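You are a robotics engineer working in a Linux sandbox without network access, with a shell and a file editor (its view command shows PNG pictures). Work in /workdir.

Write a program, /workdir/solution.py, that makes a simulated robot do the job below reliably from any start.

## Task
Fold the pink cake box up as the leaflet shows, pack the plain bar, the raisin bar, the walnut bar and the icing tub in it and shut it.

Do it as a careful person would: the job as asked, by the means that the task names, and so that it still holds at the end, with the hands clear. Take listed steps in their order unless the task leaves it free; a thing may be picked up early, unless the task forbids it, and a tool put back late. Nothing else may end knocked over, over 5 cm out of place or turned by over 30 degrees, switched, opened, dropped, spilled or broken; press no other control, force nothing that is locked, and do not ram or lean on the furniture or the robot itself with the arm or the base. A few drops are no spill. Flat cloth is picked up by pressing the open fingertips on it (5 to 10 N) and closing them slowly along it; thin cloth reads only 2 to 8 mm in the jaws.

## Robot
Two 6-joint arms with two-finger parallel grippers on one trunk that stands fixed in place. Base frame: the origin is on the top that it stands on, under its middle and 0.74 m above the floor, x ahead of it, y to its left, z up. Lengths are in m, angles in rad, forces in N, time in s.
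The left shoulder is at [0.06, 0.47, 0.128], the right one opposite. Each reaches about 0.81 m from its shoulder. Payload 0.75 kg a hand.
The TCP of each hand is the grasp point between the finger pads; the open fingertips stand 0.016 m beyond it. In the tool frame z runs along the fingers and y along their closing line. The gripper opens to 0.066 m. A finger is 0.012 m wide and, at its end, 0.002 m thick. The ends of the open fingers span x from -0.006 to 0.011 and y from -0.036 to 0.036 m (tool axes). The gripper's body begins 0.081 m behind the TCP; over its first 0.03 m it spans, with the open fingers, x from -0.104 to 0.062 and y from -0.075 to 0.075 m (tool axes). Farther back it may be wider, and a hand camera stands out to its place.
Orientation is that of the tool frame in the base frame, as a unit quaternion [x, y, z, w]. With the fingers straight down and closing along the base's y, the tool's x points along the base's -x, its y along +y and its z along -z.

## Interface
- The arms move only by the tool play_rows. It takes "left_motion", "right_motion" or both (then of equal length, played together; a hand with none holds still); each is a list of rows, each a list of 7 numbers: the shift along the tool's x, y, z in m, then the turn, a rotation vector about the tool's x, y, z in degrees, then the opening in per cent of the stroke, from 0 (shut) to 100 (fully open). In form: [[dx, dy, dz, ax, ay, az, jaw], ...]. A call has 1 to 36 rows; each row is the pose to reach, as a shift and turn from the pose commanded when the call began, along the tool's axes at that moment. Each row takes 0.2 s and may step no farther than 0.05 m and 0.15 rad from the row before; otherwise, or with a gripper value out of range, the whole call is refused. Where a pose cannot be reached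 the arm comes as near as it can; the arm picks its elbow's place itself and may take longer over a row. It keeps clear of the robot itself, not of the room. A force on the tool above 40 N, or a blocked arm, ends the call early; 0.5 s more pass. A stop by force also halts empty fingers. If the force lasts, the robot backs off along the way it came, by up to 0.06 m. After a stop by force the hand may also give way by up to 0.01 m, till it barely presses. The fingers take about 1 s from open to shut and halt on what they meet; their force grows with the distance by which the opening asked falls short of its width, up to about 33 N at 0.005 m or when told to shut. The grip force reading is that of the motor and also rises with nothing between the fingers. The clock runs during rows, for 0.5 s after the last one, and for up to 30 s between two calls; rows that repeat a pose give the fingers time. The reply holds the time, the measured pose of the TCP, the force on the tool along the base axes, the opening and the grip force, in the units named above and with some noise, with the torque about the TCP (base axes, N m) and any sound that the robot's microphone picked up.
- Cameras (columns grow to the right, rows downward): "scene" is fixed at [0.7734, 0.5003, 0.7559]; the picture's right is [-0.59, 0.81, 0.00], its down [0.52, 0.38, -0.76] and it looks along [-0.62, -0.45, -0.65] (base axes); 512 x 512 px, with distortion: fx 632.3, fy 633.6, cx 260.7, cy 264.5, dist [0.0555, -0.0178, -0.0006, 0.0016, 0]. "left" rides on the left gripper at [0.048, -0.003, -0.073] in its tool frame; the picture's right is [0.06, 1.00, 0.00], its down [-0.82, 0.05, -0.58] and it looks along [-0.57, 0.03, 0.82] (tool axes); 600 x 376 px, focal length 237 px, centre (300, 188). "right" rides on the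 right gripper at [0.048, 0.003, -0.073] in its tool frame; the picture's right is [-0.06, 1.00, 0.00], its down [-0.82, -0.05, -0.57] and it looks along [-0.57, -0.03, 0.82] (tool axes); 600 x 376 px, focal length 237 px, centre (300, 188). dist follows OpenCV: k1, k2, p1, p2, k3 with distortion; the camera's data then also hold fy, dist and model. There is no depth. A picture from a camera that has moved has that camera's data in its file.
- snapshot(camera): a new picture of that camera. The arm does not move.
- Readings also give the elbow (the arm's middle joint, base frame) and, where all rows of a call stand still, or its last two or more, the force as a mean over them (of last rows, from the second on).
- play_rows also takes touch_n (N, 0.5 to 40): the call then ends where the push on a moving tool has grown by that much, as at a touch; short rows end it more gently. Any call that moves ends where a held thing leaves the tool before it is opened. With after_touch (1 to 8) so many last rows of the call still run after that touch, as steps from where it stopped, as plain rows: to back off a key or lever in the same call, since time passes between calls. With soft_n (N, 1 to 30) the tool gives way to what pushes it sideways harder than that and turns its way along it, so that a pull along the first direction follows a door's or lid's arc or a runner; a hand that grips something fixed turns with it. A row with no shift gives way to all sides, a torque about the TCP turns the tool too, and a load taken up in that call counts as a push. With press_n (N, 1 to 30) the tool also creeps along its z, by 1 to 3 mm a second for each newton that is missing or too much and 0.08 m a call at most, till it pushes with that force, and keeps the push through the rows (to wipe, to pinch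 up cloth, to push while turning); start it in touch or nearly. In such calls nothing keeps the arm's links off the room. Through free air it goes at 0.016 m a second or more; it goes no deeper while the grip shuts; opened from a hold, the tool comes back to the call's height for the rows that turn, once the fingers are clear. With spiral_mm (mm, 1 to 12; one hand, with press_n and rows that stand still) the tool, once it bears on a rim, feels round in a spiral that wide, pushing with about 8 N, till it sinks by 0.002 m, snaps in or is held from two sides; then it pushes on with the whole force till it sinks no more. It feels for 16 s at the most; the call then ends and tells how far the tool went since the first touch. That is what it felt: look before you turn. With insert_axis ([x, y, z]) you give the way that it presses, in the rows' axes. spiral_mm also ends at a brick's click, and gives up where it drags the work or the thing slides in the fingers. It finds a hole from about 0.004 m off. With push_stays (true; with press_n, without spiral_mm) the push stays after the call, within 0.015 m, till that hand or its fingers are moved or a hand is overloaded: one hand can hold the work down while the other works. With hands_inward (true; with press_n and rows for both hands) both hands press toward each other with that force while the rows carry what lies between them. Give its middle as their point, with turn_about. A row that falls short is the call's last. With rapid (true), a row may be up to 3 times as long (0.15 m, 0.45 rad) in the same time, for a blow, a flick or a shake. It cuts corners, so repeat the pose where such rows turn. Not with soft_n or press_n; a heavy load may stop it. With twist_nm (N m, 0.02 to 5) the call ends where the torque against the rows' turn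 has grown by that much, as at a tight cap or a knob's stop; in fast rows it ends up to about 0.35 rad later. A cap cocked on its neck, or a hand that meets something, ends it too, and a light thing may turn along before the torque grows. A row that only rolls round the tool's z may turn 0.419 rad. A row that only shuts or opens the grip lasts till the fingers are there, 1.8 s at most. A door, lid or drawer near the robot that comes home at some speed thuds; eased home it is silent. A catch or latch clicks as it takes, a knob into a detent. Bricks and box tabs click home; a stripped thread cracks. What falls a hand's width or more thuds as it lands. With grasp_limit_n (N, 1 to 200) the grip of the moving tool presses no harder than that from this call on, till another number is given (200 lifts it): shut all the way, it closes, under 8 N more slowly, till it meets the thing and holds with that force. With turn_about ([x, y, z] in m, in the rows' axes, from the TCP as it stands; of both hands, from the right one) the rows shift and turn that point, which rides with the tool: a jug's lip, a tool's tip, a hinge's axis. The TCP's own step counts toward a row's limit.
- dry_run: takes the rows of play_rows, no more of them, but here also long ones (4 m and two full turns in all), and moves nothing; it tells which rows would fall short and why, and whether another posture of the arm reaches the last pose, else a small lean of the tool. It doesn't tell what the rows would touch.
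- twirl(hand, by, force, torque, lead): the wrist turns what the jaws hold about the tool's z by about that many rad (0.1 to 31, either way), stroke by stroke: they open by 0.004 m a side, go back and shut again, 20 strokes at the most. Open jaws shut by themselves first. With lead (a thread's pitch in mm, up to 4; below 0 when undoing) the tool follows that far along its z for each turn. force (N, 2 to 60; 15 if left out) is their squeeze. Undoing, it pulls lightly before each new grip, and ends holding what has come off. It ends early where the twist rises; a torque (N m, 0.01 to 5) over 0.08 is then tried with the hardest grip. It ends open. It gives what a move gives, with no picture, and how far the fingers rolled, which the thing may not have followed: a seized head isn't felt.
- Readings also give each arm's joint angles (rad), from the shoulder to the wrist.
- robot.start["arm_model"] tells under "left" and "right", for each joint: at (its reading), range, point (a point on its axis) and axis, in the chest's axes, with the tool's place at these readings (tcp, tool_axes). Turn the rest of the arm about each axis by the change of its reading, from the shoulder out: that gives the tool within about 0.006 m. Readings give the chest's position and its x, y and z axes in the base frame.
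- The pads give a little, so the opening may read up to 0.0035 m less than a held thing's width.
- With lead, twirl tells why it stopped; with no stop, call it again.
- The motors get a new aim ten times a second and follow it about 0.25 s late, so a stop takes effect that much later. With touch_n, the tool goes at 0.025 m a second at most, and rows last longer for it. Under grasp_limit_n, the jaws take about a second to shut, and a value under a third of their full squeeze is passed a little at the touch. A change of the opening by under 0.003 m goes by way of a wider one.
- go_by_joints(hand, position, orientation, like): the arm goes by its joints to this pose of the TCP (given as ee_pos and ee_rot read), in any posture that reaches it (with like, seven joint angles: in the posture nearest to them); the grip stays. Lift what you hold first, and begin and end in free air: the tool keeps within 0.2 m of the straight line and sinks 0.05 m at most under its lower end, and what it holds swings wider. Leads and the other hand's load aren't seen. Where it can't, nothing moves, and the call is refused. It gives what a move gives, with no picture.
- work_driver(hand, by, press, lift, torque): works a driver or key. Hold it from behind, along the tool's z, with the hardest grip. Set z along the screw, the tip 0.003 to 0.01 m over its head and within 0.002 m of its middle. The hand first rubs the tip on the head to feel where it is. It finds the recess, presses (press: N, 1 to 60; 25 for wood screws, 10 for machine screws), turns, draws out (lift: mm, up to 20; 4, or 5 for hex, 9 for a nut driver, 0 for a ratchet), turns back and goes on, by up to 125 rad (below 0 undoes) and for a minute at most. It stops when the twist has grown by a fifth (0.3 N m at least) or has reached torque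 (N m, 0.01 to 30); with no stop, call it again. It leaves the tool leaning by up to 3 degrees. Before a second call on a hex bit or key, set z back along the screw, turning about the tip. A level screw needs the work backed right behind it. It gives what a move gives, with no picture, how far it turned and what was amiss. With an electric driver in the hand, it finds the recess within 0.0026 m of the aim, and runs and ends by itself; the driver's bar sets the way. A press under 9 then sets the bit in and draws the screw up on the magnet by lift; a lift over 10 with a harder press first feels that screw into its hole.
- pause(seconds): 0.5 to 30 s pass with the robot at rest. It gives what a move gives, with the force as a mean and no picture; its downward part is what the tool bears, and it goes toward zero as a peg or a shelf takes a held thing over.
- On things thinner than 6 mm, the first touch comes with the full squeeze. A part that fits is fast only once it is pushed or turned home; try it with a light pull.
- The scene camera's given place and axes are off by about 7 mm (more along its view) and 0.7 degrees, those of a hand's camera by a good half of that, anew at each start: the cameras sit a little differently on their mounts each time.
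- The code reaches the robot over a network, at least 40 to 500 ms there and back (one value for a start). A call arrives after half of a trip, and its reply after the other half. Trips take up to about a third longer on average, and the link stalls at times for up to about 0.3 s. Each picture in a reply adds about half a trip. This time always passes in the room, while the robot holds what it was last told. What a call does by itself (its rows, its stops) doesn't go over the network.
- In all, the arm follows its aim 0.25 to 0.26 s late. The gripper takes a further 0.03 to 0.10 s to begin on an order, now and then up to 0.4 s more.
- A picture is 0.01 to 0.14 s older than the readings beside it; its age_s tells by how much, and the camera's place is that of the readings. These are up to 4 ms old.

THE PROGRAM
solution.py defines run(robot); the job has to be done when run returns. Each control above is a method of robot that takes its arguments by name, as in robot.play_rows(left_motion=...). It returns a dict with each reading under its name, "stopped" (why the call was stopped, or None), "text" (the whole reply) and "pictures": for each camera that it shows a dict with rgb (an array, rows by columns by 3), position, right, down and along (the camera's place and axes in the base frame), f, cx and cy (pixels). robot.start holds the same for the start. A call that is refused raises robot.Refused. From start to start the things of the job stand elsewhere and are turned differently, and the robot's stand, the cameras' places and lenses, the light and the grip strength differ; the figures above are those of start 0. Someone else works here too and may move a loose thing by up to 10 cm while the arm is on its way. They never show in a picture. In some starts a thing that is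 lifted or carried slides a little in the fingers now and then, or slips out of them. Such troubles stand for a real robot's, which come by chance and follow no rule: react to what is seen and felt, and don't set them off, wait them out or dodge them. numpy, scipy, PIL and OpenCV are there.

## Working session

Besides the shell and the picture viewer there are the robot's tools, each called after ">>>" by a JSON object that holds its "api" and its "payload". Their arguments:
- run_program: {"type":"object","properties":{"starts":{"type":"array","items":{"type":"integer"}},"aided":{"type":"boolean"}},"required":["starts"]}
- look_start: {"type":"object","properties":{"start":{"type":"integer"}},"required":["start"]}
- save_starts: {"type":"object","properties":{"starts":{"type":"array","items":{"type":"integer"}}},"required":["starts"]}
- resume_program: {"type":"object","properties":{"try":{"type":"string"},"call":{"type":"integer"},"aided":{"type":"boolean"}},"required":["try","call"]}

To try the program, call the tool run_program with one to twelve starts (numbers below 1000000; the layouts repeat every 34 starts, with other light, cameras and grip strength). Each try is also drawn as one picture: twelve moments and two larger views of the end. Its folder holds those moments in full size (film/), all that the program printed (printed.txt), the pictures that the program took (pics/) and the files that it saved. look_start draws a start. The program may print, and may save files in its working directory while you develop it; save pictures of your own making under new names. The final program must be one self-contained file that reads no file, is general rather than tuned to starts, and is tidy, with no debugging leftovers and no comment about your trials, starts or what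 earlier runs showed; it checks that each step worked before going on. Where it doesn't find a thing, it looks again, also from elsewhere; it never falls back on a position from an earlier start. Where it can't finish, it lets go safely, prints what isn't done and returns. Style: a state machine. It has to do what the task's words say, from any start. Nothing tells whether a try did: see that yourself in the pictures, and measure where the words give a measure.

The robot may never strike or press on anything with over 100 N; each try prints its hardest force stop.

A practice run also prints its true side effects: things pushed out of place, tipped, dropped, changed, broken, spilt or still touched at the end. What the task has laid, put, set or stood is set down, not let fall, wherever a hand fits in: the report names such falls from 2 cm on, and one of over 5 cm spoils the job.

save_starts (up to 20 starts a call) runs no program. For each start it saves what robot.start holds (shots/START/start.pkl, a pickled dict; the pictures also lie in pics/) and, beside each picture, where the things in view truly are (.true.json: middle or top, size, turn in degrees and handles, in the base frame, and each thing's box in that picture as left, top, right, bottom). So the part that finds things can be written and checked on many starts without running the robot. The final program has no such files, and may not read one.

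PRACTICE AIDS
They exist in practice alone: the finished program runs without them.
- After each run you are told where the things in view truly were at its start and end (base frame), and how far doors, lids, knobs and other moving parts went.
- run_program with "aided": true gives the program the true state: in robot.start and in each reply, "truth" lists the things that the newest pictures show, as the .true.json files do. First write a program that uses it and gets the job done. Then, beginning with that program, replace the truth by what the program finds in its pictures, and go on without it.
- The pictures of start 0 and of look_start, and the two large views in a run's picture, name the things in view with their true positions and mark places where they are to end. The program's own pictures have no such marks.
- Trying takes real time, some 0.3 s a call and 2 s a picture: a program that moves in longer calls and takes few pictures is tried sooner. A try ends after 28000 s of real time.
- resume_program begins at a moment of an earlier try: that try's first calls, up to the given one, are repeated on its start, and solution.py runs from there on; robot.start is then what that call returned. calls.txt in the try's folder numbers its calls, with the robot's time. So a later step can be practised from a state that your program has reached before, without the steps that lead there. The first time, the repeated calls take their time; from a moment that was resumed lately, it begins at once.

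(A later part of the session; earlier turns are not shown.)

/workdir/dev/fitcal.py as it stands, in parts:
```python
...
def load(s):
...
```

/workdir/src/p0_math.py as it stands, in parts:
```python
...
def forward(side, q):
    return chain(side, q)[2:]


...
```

View /workdir/runs/040_start12/film.png

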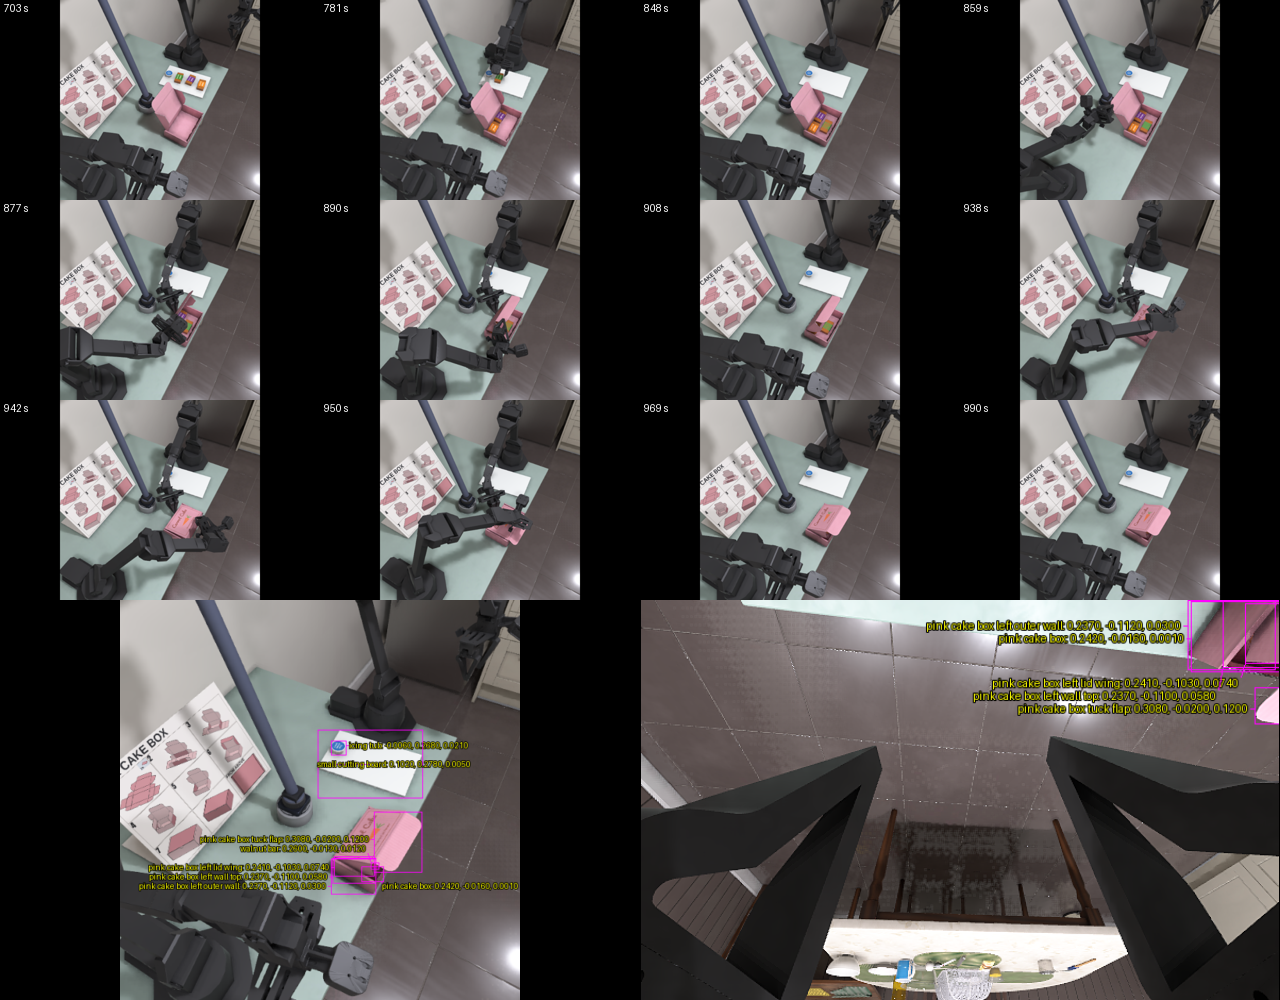

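```bash
cd /workdir/dev; cat > t.py <<'E'
from lib import *
log=pickle.load(open('../runs/039_start12/log.pkl','rb'))
for n,name,r,pics,tb,err in log:
    if name=='play_rows' and (396<n<406 or 456<n<467 or 484<n<492 or 409<n<416):
        q=np.delete(r['left_joint angles'],2); tip,_=forward(1,q+err[1][:6]); print(n,tip+err[1][6:9],(q*1000).round(),r['left_force'])
E
python t.py; cat ../runs/040_start12/printed.txt | head -5; ls ../runs/040_start12
```

```text
398 [207.3 283.1  88.2] [ 920. -302. 2304.  -24. 1134. -543.] [-0.7, 2.1, -0.9]
399 [205.9 283.7  38.7] [ 923. -209. 2409.  -24.  935. -534.] [0.5, 0.2, 1.1]
400 [208.5 280.7  38.5] [ 922. -197. 2398.  -24.  932. -548.] [-2.6, 2.1, 0.5]
401 [206.4 283.5  39.2] [ 922. -211. 2409.  -24.  934. -538.] [0.6, -3.2, -1.0]
402 [206.6 283.6  36.1] [ 916. -194. 2405.  -17.  934. -541.] [-1.7, 1.4, 0.5]
403 [205.9 284.   17.4] [ 922. -150. 2440.  -24.  852. -536.] [-0.4, 0.5, 0.6]
404 [207.1 282.5  17.4] [ 922. -148. 2438.  -24.  846. -548.] [-2.1, 1.5, 0.6]
405 [208.3 281.6  17.8] [ 920. -148. 2436.  -23.  843. -553.] [-1.5, 2.0, 1.4]
410 [215.  -62.9  67.1] [1250.  871.  675.  103. 1641. -363.] [3.0, -8.0, -0.3]
411 [214.5 -63.9  75.1] [1248.  871.  649.  112. 1662. -360.] [1.1, 0.0, -0.5]
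412 [215.6 -63.2  68.1] [1248.  871.  672.  106. 1642. -361.] [-1.9, 3.2, -0.3]
413 [215.9 -64.   78. ] [1248.  873.  635.  106. 1672. -361.] [-2.9, 6.9, -2.6]
414 [214.8 -64.   38.9] [1248.  874.  764.  110. 1545. -375.] [0.4, -0.9, 0.4]
415 [214.5 -63.9  15.2] [1248.  888.  817.  112. 1480. -387.] [-0.4, -1.1, 8.1]
457 [ 64.4 269.9  85.9] [1557. -422. 2410.  -21. 1161.  105.] [0.3, 1.3, -0.9]
458 [ 64.3 271.2  36.9] [1559. -325. 2522.  -23.  949.  124.] [1.3, -0.5, 1.5]
459 [ 64.4 268.9  40.6] [1559. -347. 2525.  -23.  942.  113.] [0.7, -2.6, -0.7]
460 [ 63.3 271.8  35.2] [1564. -319. 2524.  -23.  946.  119.] [-0.4, 2.0, -1.6]
461 [ 65.2 267.   41.7] [1555. -340. 2515.  -23.  948.  106.] [-0.3, 0.0, -2.2]
462 [ 62.9 272.4  14.4] [1567. -265. 2566.  -24.  845.  133.] [0.1, 0.1, 1.6]
463 [ 64.2 267.4  21.3] [1560. -281. 2550.  -23.  860.  115.] [-0.2, -0.4, -2.2]
464 [ 64.4 271.9  14.7] [1557. -264. 2564.  -21.  846.  113.] [-0.4, -0.4, 1.4]
465 [ 63.5 267.7  21.9] [1564. -286. 2552.  -24.  860.  119.] [1.1, 0.1, -2.4]
466 [ 63.6 266.8  23.4] [1567. -291. 2550.  -28.  862.  129.] [0.2, 0.0, 0.1]
485 [ -8.3 297.6  82.4] [1958. -490. 2471.  -28. 1148.  361.] [-0.8, -2.4, 0.3]
487 [ -5.6 269.1  84.6] [1887. -382. 2384.  -17. 1143.  284.] [0.8, 2.1, -0.3]
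488 [ -5.7 269.2  38. ] [1897. -284. 2482.  -28.  948.  300.] [0.0, -0.5, 1.2]
489 [ -6.5 267.6  37.8] [1895. -291. 2489.  -24.  930.  295.] [-0.1, -2.4, -0.1]
490 [ -5.8 268.8  17.9] [1890. -232. 2520.  -19.  852.  284.] [-0.2, 0.1, 2.2]
491 [ -5.5 269.9  15.5] [1890. -225. 2524.  -19.  846.  293.] [-0.8, -0.2, 2.5]
[510]  box[232. -22.  -1.] top-=85 out-=90 wing-=93
[518] gripped box[232. -21.   0.] front=89 lid=-31 wing-=93 wing+=92 tuck=2
[520] half box[229. -23.  -1.] tilt0 z2 front=89 lid=16 wing+=92 tuck=10
[526] backed box[235. -22.  -1.] front=89 wing+=92 tuck=12
[526]     l tip[-66.6  37.2  26.1] F[-1.7 -0.1 -0.8] w0
510_scene.png
518_scene.png
520_scene.png
526_scene.png
528_scene.png
531_scene.png
537_scene.png
550_scene.png
555_scene.png
558_scene.png
561_scene.png
565_scene.png
570_scene.png
574_scene.png
576_scene.png
578_scene.png
calls.txt
film
film.png
log.pkl
pics
printed.txt
solution.py
state518.pkl
state520.pkl
state526.pkl
state528.pkl
state531.pkl
state537.pkl
state550.pkl
state555.pkl
state558.pkl
state561.pkl
state565.pkl
state570.pkl
state574.pkl
state578.pkl
```

```bash
cd /workdir && ls -la . src dev && wc -l src/*.py
```

```text
.:
total 64
drwxr-xr-x 11 agent agent 4096 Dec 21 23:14 .
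drwxr-xr-x 22 root  root  4096 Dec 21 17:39 ..
drwxr-xr-x  2 agent agent 4096 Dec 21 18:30 __pycache__
drwxr-xr-x  2 agent agent 4096 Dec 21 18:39 cal
drwxr-xr-x  3 agent agent 4096 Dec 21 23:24 dev
-rw-r--r--  1 agent agent 1033 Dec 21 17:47 geo.py
drwxr-xr-x  2 agent agent 4096 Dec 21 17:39 pics
-rw-r--r--  1 agent agent 1096 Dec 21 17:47 rect.py
drwxr-xr-x 45 agent agent 4096 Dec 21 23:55 runs
drwxr-xr-x 36 agent agent 4096 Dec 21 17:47 shots
-rw-r--r--  1 agent agent  385 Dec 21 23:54 solution.py
drwxr-xr-x  2 agent agent 4096 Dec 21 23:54 src
drwxr-xr-x  3 agent agent 4096 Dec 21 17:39 start0
drwxr-xr-x  2 agent agent 4096 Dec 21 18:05 v

dev:
total 164
drwxr-xr-x  3 agent agent 4096 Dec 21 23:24 .
drwxr-xr-x 11 agent agent 4096 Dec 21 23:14 ..
drwxr-xr-x  2 agent agent 4096 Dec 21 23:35 __pycache__
-rw-r--r--  1 agent agent  527 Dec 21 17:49 base.py
-rw-r--r--  1 agent agent 4746 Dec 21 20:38 dry.py
-rw-r--r--  1 agent agent 1344 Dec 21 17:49 e1.py
-rw-r--r--  1 agent agent  855 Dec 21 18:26 e10.py
-rw-r--r--  1 agent agent 1018 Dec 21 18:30 e11.py
-rw-r--r--  1 agent agent  888 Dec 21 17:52 e2.py
-rw-r--r--  1 agent agent 1187 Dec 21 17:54 e3.py
-rw-r--r--  1 agent agent 1062 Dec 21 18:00 e4.py
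-rw-r--r--  1 agent agent  392 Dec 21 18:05 e5.py
-rw-r--r--  1 agent agent  877 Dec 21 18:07 e6.py
-rw-r--r--  1 agent agent  855 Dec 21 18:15 e7.py
-rw-r--r--  1 agent agent  365 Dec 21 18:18 e8.py
-rw-r--r--  1 agent agent  890 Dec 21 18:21 e9.py
-rw-r--r--  1 agent agent 1790 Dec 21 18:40 errfit.py
-rw-r--r--  1 agent agent 1171 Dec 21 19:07 ex.py
-rw-r--r--  1 agent agent 5354 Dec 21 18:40 fitcal.py
-rw-r--r--  1 agent agent 1989 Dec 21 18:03 kin.py
-rw-r--r--  1 agent agent 5287 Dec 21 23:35 lib.py
-rwxr-xr-x  1 agent agent  107 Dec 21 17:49 mk.sh
-rw-r--r--  1 agent agent 5859 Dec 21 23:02 model.py
-rw-r--r--  1 agent agent  983 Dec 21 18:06 prof.py
-rw-r--r--  1 agent agent 1775 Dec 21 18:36 servo.py
-rw-r--r--  1 agent agent 1144 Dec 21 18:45 servo2.py
-rwxr-xr-x  1 agent agent  831 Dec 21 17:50 show.py
-rw-r--r--  1 agent agent 2059 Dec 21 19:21 st.py
-rw-r--r--  1 agent agent  326 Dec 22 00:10 t.py
-rw-r--r--  1 agent agent  337 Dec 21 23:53 t_dry.py
-rw-r--r--  1 agent agent 1163 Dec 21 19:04 t_edge.py
-rw-r--r--  1 agent agent  794 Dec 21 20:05 t_k.py
-rw-r--r--  1 agent agent  537 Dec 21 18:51 t_scene.py
-rw-r--r--  1 agent agent  970 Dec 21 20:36 t_self.py
-rw-r--r--  1 agent agent  896 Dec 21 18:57 t_tips.py
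-rw-r--r--  1 agent agent 5205 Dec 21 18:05 xl.py

src:
total 68
drwxr-xr-x  2 agent agent  4096 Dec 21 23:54 .
drwxr-xr-x 11 agent agent  4096 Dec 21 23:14 ..
-rw-r--r--  1 agent agent  3844 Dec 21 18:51 p0_math.py
-rw-r--r--  1 agent agent  3412 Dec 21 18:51 p1_blank.py
-rw-r--r--  1 agent agent 10831 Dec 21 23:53 p2_rig.py
-rw-r--r--  1 agent agent 13180 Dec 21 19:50 p3_vision.py
-rw-r--r--  1 agent agent 23217 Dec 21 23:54 p4_job.py
  112 src/p0_math.py
   79 src/p1_blank.py
  232 src/p2_rig.py
  235 src/p3_vision.py
  438 src/p4_job.py
 1096 total
```

```bash
cd /workdir && cat src/p0_math.py src/p1_blank.py src/p2_rig.py
```

```text
"""Fold the pink cake box, pack it and shut it.

Lengths are in mm, hinge and tool angles in degrees, joint angles in rad. A side is +1 (left) or -1 (right).
The box frame lies in the middle of the box's floor, x toward the front wall, y toward the left wall.
"""
import cv2
import numpy as np
from scipy import ndimage
from scipy.optimize import least_squares
from scipy.spatial.transform import Rotation

LEFT, RIGHT = 1, -1
SIDES = (RIGHT, LEFT)
UP = np.array([0.0, 0.0, 1.0])


class Failed(Exception):
    """A step cannot be finished."""


# ---------------------------------------------------------------- geometry

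def vec(*values):
    return np.array(values, float)


def unit(v):
    return v / (np.linalg.norm(v, axis=-1, keepdims=True) + 1e-12)


def turn(rotvec):
    return Rotation.from_rotvec(rotvec).as_matrix()


def turn_of(matrix):
    return Rotation.from_matrix(matrix).as_rotvec()


def rx(a):
    c, s = np.cos(a), np.sin(a)
    return np.array([[1, 0, 0], [0, c, -s], [0, s, c]])


def ry(a):
    c, s = np.cos(a), np.sin(a)
    return np.array([[c, 0, s], [0, 1, 0], [-s, 0, c]])


def rz(a):
    c, s = np.cos(a), np.sin(a)
    return np.array([[c, -s, 0], [s, c, 0], [0, 0, 1]])


def sin(degrees):
    return np.sin(np.radians(degrees))


def cos(degrees):
    return np.cos(np.radians(degrees))


def wrap(angle, period=360.0):
    return (angle + period / 2) % period - period / 2


# ---------------------------------------------------------------- the arms' kinematics

TOOL_AXES = np.array([[0, 0, 1.0], [0, 1, 0], [-1, 0, 0]])
UPPER_ARM, ELBOW_OFFSET, FOREARM, HAND, FINGERTIP = 300.0, 60.0, 300.0, 199.7, 16.0
JOINT_RANGE = np.array([[-3.05, 3.05], [-1.81, 1.22], [0.04, 3.1], [-3.05, 3.05], [-1.83, 2.19], [-3.05, 3.05]])
STROKE = 66.0


def tool(heading, pitch, roll=0.0):
    """The fingers point along a heading, pitch below level; with no roll the jaws close level, camera beneath."""
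    return rz(np.radians(heading)) @ ry(np.radians(pitch)) @ TOOL_AXES @ rz(np.radians(roll))


def chain(side, q):
    """Axes and places of the six joints, and the pose of the fingertips."""
    shoulder = vec(60, 470 * side, 128)
    waist = rz(-side * q[0])
    elbow = shoulder + waist @ ry(q[1]) @ vec(ELBOW_OFFSET, 0, UPPER_ARM)
    forearm = waist @ ry(q[1] + q[2] - np.pi / 2) @ rx(-side * q[3])
    wrist = elbow + forearm[:, 0] * FOREARM
    hand = forearm @ ry(q[4]) @ rx(-side * q[5]) @ TOOL_AXES
    axes = np.array([-side * UP, waist[:, 1], waist[:, 1], -side * forearm[:, 0], forearm[:, 1], -side * hand[:, 2]])
    places = np.array([shoulder, shoulder, elbow, wrist, wrist, wrist])
    return axes, places, wrist + hand[:, 2] * (HAND + FINGERTIP), hand


def forward(side, q):
    return chain(side, q)[2:]


def inverse(side, tip, hand, near):
    """The joint angles nearest to near that put the fingertips at a pose."""
    wrist = tip - hand[:, 2] * (HAND + FINGERTIP) - vec(60, 470 * side, 128)
    upper, bend = np.hypot(UPPER_ARM, ELBOW_OFFSET), np.arctan2(ELBOW_OFFSET, UPPER_ARM)
    reach = np.linalg.norm(wrist)
    if reach > upper + FOREARM - 0.5:
        raise Failed("a pose is out of reach")
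    heading = np.arctan2(wrist[1], wrist[0])
    lift = np.arccos((upper ** 2 + reach ** 2 - FOREARM ** 2) / (2 * upper * reach))
    q1 = np.arctan2(np.hypot(*wrist[:2]), wrist[2]) - lift - bend
    q2 = np.pi + bend - np.arccos((upper ** 2 + FOREARM ** 2 - reach ** 2) / (2 * upper * FOREARM))
    m = (rz(heading) @ ry(q1 + q2 - np.pi / 2)).T @ hand @ TOOL_AXES.T
    options = [vec(-side * heading, q1, q2, -side * np.arctan2(g * m[1, 0], -g * m[2, 0]),
                   g * np.arccos(np.clip(m[0, 0], -1, 1)), -side * np.arctan2(g * m[0, 1], g * m[0, 2]))
               for g in (1, -1)]
    return min(options, key=lambda q: np.abs(wrap(q - near, 2 * np.pi))[3:] @ vec(1, 1, 0.3))


# ---------------------------------------------------------------- the blank

def blank_panels():
    """Each panel's parent, a point on its crease, the crease's axis and its outline, on the flat blank."""
    def across(*half):
        return list(half) + [(x, -y) for x, y in reversed(half)]

    panels = {
        "floor": (None, None, None, across((-61, 96), (61, 96))),
        "front": ("floor", (61, 0), (0, -1), across((61, 93.5), (117, 93.5), (117, 10), (110, 7), (107, 0.1))),
        "back": ("floor", (-61, 0), (0, 1), across((-118, 93.5), (-61, 93.5))),
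        "lid": ("back", (-118, 0), (0, 1), across((-238, 88), (-118, 88))),
        "tuck": ("lid", (-238, 0), (0, 1), across((-289, 70), (-285, 79.5), (-276, 83.5), (-238, 83.5))),
    }
    ear = [(63, 93.5), (115.5, 93.5), (113.5, 125), (100.5, 150), (66, 150), (63, 147)]
    wing = [(-119.5, 88), (-124.5, 101), (-137.5, 115), (-155, 127.5), (-171, 136), (-215, 136), (-231.5, 88)]
    for s in SIDES:
        for kind, parent, crease, outline in (
                ("front ear", "front", 93.5, ear),
                ("back ear", "back", 93.5, [(-x, y) for x, y in ear]),
                ("wing", "lid", 88, wing),
                ("outer", "floor", 96, [(-61, 96), (61, 96), (61, 153), (-61, 153)]),
                ("top", ("outer", s), 153, [(-59, 153), (59, 153), (59, 157.7), (-59, 157.7)]),
                ("inner", ("top", s), 157.7, [(-57.5, 157.7), (57.5, 157.7), (55.5, 213), (-55.5, 213)])):
            panels[kind, s] = (parent, (0, s * crease), (s, 0), [(x, s * y) for x, y in outline])
    return panels


PANELS = blank_panels()
HINGES = [name for name in PANELS if name != "floor"]
HALF_CARD = 1.0


def rim_samples(outline, spacing=4.0):
    """Points along an outline, each with the outline's direction there."""
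    corners = np.array([(x, y, 0.0) for x, y in outline])
    points, ways = [], []
    for a, b in zip(corners, np.roll(corners, -1, 0)):
        count = int(np.linalg.norm(b - a) / spacing)
        points += [a + (b - a) * (k + 0.5) / count for k in range(count)]
        ways += [unit(b - a)] * count
    return np.array(points), np.array(ways)


RIMS = {name: rim_samples(panel[3]) for name, panel in PANELS.items()}


class Box:
    """Where the box lies and how far each crease is bent."""

    def __init__(self, x, y, yaw, angles=None):
        self.place = vec(x, y, yaw)
        self.angles = {name: 0.0 for name in HINGES} | (angles or {})

    def bent(self, angles):
        return Box(*self.place, self.angles | angles)

    @property
    def axes(self):
        return rz(np.radians(self.place[2]))

    def at(self, *point):
        return self.axes @ vec(*point) + vec(*self.place[:2], 0)

    def frames(self):
        """For each panel, the turn and shift that take its place on the flat blank into the base frame."""
        frames = {"floor": (self.axes, self.at(0, 0, HALF_CARD))}
        for name in HINGES:
            parent, crease, axis, _ = PANELS[name]
            axes, shift = frames[parent]
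            bend, crease = turn(vec(*axis, 0) * np.radians(self.angles[name])), vec(*crease, 0)
            frames[name] = (axes @ bend, shift + axes @ (crease - bend @ crease))
        return frames

    def outlines(self):
        return {name: np.array([(x, y, 0.0) for x, y in PANELS[name][3]]) @ axes.T + shift
                for name, (axes, shift) in self.frames().items()}


# ---------------------------------------------------------------- moving the arms

JOINT_FRICTION = vec(1.7, 12, 8, 2.7, 4, 2.7) / 1000
JOINT_STIFFNESS = vec(70, 170, 185, 100, 130, 9) * 1000
ROWS_PER_CALL = 36


def camera_mount(side):
    """Place and axes of a hand's camera in the frame of the fingertips."""
    along = unit(vec(-0.574, 0.034 * side, 0.818))
    right = vec(0.06 * side, 0.998, 0)
    right = unit(right - along * (right @ along))
    return vec(47.7, -2.7 * side, -73.2 - FINGERTIP), np.column_stack([right, np.cross(along, right), along])


def sag(side, q):
    """How far each joint's command lies beyond the joint when it only bears the arm."""
    axes, places, _, hand = chain(side, q)

    def rise(joint, arm):
        return np.cross(axes[joint], arm)[2]

    return vec(0, 44e-6 * rise(1, places[3] - places[1]), 23e-6 * rise(2, places[3] - places[2]),
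               rise(3, 0.010 * hand[:, 2] - 0.0023 * hand[:, 0]), rise(4, 0.004 * hand[:, 2] - 0.001 * hand[:, 0]), 0)


def give(side, q, force):
    """How far each joint's command must lead for the fingertips to push with a force."""
    axes, places, tip, _ = chain(side, q)
    return np.cross(axes, tip - places) @ force / JOINT_STIFFNESS


def stride(side, start, end):
    """The way between two postures, in rows of the greatest length."""
    (tip, hand), (new_tip, new_hand) = forward(side, start), forward(side, end)
    return max(np.linalg.norm(new_tip - tip) / 44, np.linalg.norm(turn_of(new_hand @ hand.T)) / 0.14)


class Arm:
    """One arm: its readings, their errors, and what it is believed to have been told."""

    def __init__(self, side, reading):
        self.side, self.name = side, "left" if side == LEFT else "right"
        self.errors = np.zeros(15)  # joint offsets, shift of the base, shift and turn of the camera
        self.way = np.zeros(6)  # the way each joint last went, -1 to 1
        self.jaw = STROKE
        self.read(reading)
        self.resync()

    def read(self, reading):
        self.q = np.delete(reading[self.name + "_joint angles"], 2)
        self.force = vec(*reading[self.name + "_force"])
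        self.width = 1000 * reading[self.name + "_width"]

    def resync(self):
        """Take the arm as standing free where it is read."""
        self.aim = self.q.copy()
        self.told = self.q + sag(self.side, self.q) + JOINT_FRICTION * self.way

    def relocate(self, aim):
        """Take the command as lying elsewhere than was believed."""
        self.aim, self.told = aim, self.told + aim - self.aim

    def pose(self, q=None, errors=None):
        """True pose of the fingertips."""
        errors = self.errors if errors is None else errors
        tip, hand = forward(self.side, (self.q if q is None else q) + errors[:6])
        return tip + errors[6:9], hand

    def camera(self, q, errors=None):
        errors = self.errors if errors is None else errors
        (tip, hand), (place, axes) = self.pose(q, errors), camera_mount(self.side)
        return tip + hand @ (place + errors[9:12]), hand @ turn(errors[12:15]) @ axes

    def joints(self, tip, hand, near=None):
        near = self.aim if near is None else near
        return inverse(self.side, tip - self.errors[6:9], hand, near) - self.errors[:6]

    def leaning(self, waypoint, force):
        """The waypoint to command so that the fingertips rest at this one while they push with a force."""
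        tip, hand, jaw = waypoint
        q = self.joints(tip, hand)
        return (*self.pose(q + give(self.side, q, force)), jaw)

    def line(self, waypoints, step=20.0, swing=7.0, after=None):
        """Rows along straight lines through (tip, hand, jaw) waypoints; None keeps a part as it is."""
        q, jaw = after[-1] if after else (self.aim, self.jaw)
        (tip, hand), rows = self.pose(q), []
        for waypoint in waypoints:
            new_tip, new_hand, new_jaw = (*waypoint, None, None)[:3]
            shift = np.zeros(3) if new_tip is None else new_tip - tip
            twist = np.zeros(3) if new_hand is None else turn_of(new_hand @ hand.T)
            opening = 0.0 if new_jaw is None else new_jaw - jaw
            count = int(max(np.linalg.norm(shift) / step, np.degrees(np.linalg.norm(twist)) / swing,
                            abs(opening) / 13) + 0.999) or 1
            for k in np.arange(1, count + 1) / count:
                q = self.joints(tip + shift * k, turn(twist * k) @ hand, q)
                rows.append((q, jaw + opening * k))
            tip, hand, jaw = tip + shift, turn(twist) @ hand, jaw + opening
        return rows

    def still(self, count):
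        return [(self.aim, self.jaw)] * count

    def sweep(self, goal, jaw=None):
        """Rows straight through the joints to a posture."""
        postures = np.linspace(self.aim, goal, 13)
        count = int(15 * max(stride(self.side, a, b) for a, b in zip(postures, postures[1:]))) + 1
        return [(self.aim + (goal - self.aim) * (k + 1) / count, self.jaw if jaw is None else jaw)
                for k in range(count)]

    def command(self, rows):
        """The commands for rows, led by what sag and friction will take away and cut to the length of a step."""
        commands = []
        for q, jaw in rows:
            if (q < JOINT_RANGE[:, 0]).any() or (q > JOINT_RANGE[:, 1]).any():
                raise Failed(f"a pose is beyond the joints of the {self.name} arm")
            self.way = np.clip(self.way + (q - self.aim) / 0.002, -1, 1)
            told = q + sag(self.side, q) + JOINT_FRICTION * self.way
            count = int(stride(self.side, self.told, told)) + 1
            commands += [(self.told + (told - self.told) * (k + 1) / count, jaw) for k in range(count)]
            self.aim, self.jaw, self.told = q, jaw, told
        return commands

    def encode(self, start, commands):
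        """Commands as the robot takes them: shifts and turns from the command at the start."""
        tip, hand = forward(self.side, start)
        motion = []
        for told, jaw in commands:
            new_tip, new_hand = forward(self.side, told)
            shift = hand.T @ (new_tip - tip - (new_hand[:, 2] - hand[:, 2]) * FINGERTIP) / 1000
            motion.append([*map(float, shift), *map(float, np.degrees(turn_of(hand.T @ new_hand))),
                           float(np.clip(100 * jaw / STROKE, 0, 100))])
        return motion


class Rig:
    """Both arms and the cameras."""

    def __init__(self, robot):
        self.robot = robot
        self.arms = {side: Arm(side, robot.start) for side in SIDES}
        self.scene_pose = None
        self.reply = robot.start

    def take(self, reply):
        self.reply = reply
        for arm in self.arms.values():
            arm.read(reply)

    def play(self, rows, free=True, **options):
        """Play rows of one arm or both; tells why they were stopped, if they were."""
        commands = {arm: [(arm.told, arm.jaw)] + arm.command(own) for arm, own in rows.items()}
        length = max(map(len, commands.values()))
        commands = {arm: own + own[-1:] * (length - len(own)) for arm, own in commands.items()}
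        for last in range(0, length - 1, ROWS_PER_CALL):
            motions = {arm.name + "_motion": arm.encode(own[last][0], own[last + 1:last + 1 + ROWS_PER_CALL])
                       for arm, own in commands.items()}
            self.take(self.robot.play_rows(**motions, **options))
            if self.reply["stopped"]:
                break
        if free or self.reply["stopped"]:
            for arm in rows:
                arm.resync()
        return self.reply["stopped"]

    def move(self, arm, *waypoints, step=20.0, swing=7.0, free=True, **options):
        return self.play({arm: arm.line(waypoints, step, swing)}, free, **options)

    def settle(self, arm, tip, hand, tolerance=1.2):
        """Take out what a move through free air has left undone."""
        for _ in range(3):
            now_tip, now_hand = arm.pose()
            if np.linalg.norm(now_tip - tip) < tolerance and np.linalg.norm(turn_of(hand @ now_hand.T)) < 0.02:
                break
            self.move(arm, (tip, hand), (None,))

    def reach(self, arm, *waypoints, **options):
        self.move(arm, *waypoints, **options)
        self.settle(arm, *waypoints[-1][:2])

    def swing(self, arm, goal, jaw=None):
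        """Go to a posture straight through the joints."""
        if goal[4] * arm.q[4] < 0:
            tip, hand = forward(arm.side, goal)
            self.take(self.robot.go_by_joints(
                hand=arm.name, position=list(map(float, (tip - hand[:, 2] * FINGERTIP) / 1000)),
                orientation=list(map(float, Rotation.from_matrix(hand).as_quat())),
                like=list(map(float, np.insert(goal, 2, 0.0)))))
            arm.resync()
        self.play({arm: arm.sweep(goal, jaw)})

    def swing_to(self, arm, tip, hand, jaw=None, wrist=1):
        """Swing to a pose with the wrist bent the usual way (1) or the other (-1)."""
        goal = arm.joints(tip, hand)
        if goal[4] * wrist < 0:
            goal = arm.joints(tip, hand, goal * vec(1, 1, 1, 1, -1, 1) + vec(0, 0, 0, np.pi, 0, np.pi))
        self.swing(arm, goal, jaw)

    def press(self, rows, force):
        """Play rows while pressing down on what lies just below the fingertips."""
        down = unit(sum(forward(arm.side, arm.told)[1].T @ -UP for arm in rows))
        self.play(rows, False, press_n=force, insert_axis=list(map(float, down)))
        for arm in rows:
            (tip, hand), sunk = arm.pose(arm.aim), arm.pose(arm.q + give(arm.side, arm.q, -force * UP))[0]
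            arm.relocate(arm.joints(vec(tip[0], tip[1], sunk[2]), hand))

    def pin(self, arm, force):
        """Press straight down on what lies just below the fingertips, and keep pressing."""
        tip, hand = forward(arm.side, arm.told)
        way = unit(forward(arm.side, arm.told + give(arm.side, arm.told, -UP))[0] - tip)
        self.play({arm: arm.still(12)}, False, press_n=float(force * -way[2]), push_stays=True,
                  insert_axis=list(map(float, hand.T @ way)))
        arm.relocate(arm.q + give(arm.side, arm.q, -force * UP))

    def pause(self, seconds):
        self.take(self.robot.pause(seconds=seconds))

    def look(self, arm=None):
        """A new picture of a hand's camera, or of the scene camera."""
        name = arm.name if arm else "scene"
        view = View(self.robot.snapshot(camera=name)["pictures"][name])
        if arm:
            place, axes = camera_mount(arm.side)
            hand = view.axes @ axes.T
            view.arm, view.q = arm, inverse(arm.side, view.place - hand @ place, hand, arm.q)
            view.place, view.axes = arm.camera(view.q)
        elif self.scene_pose:
            view.place, view.axes = self.scene_pose
        return view
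```

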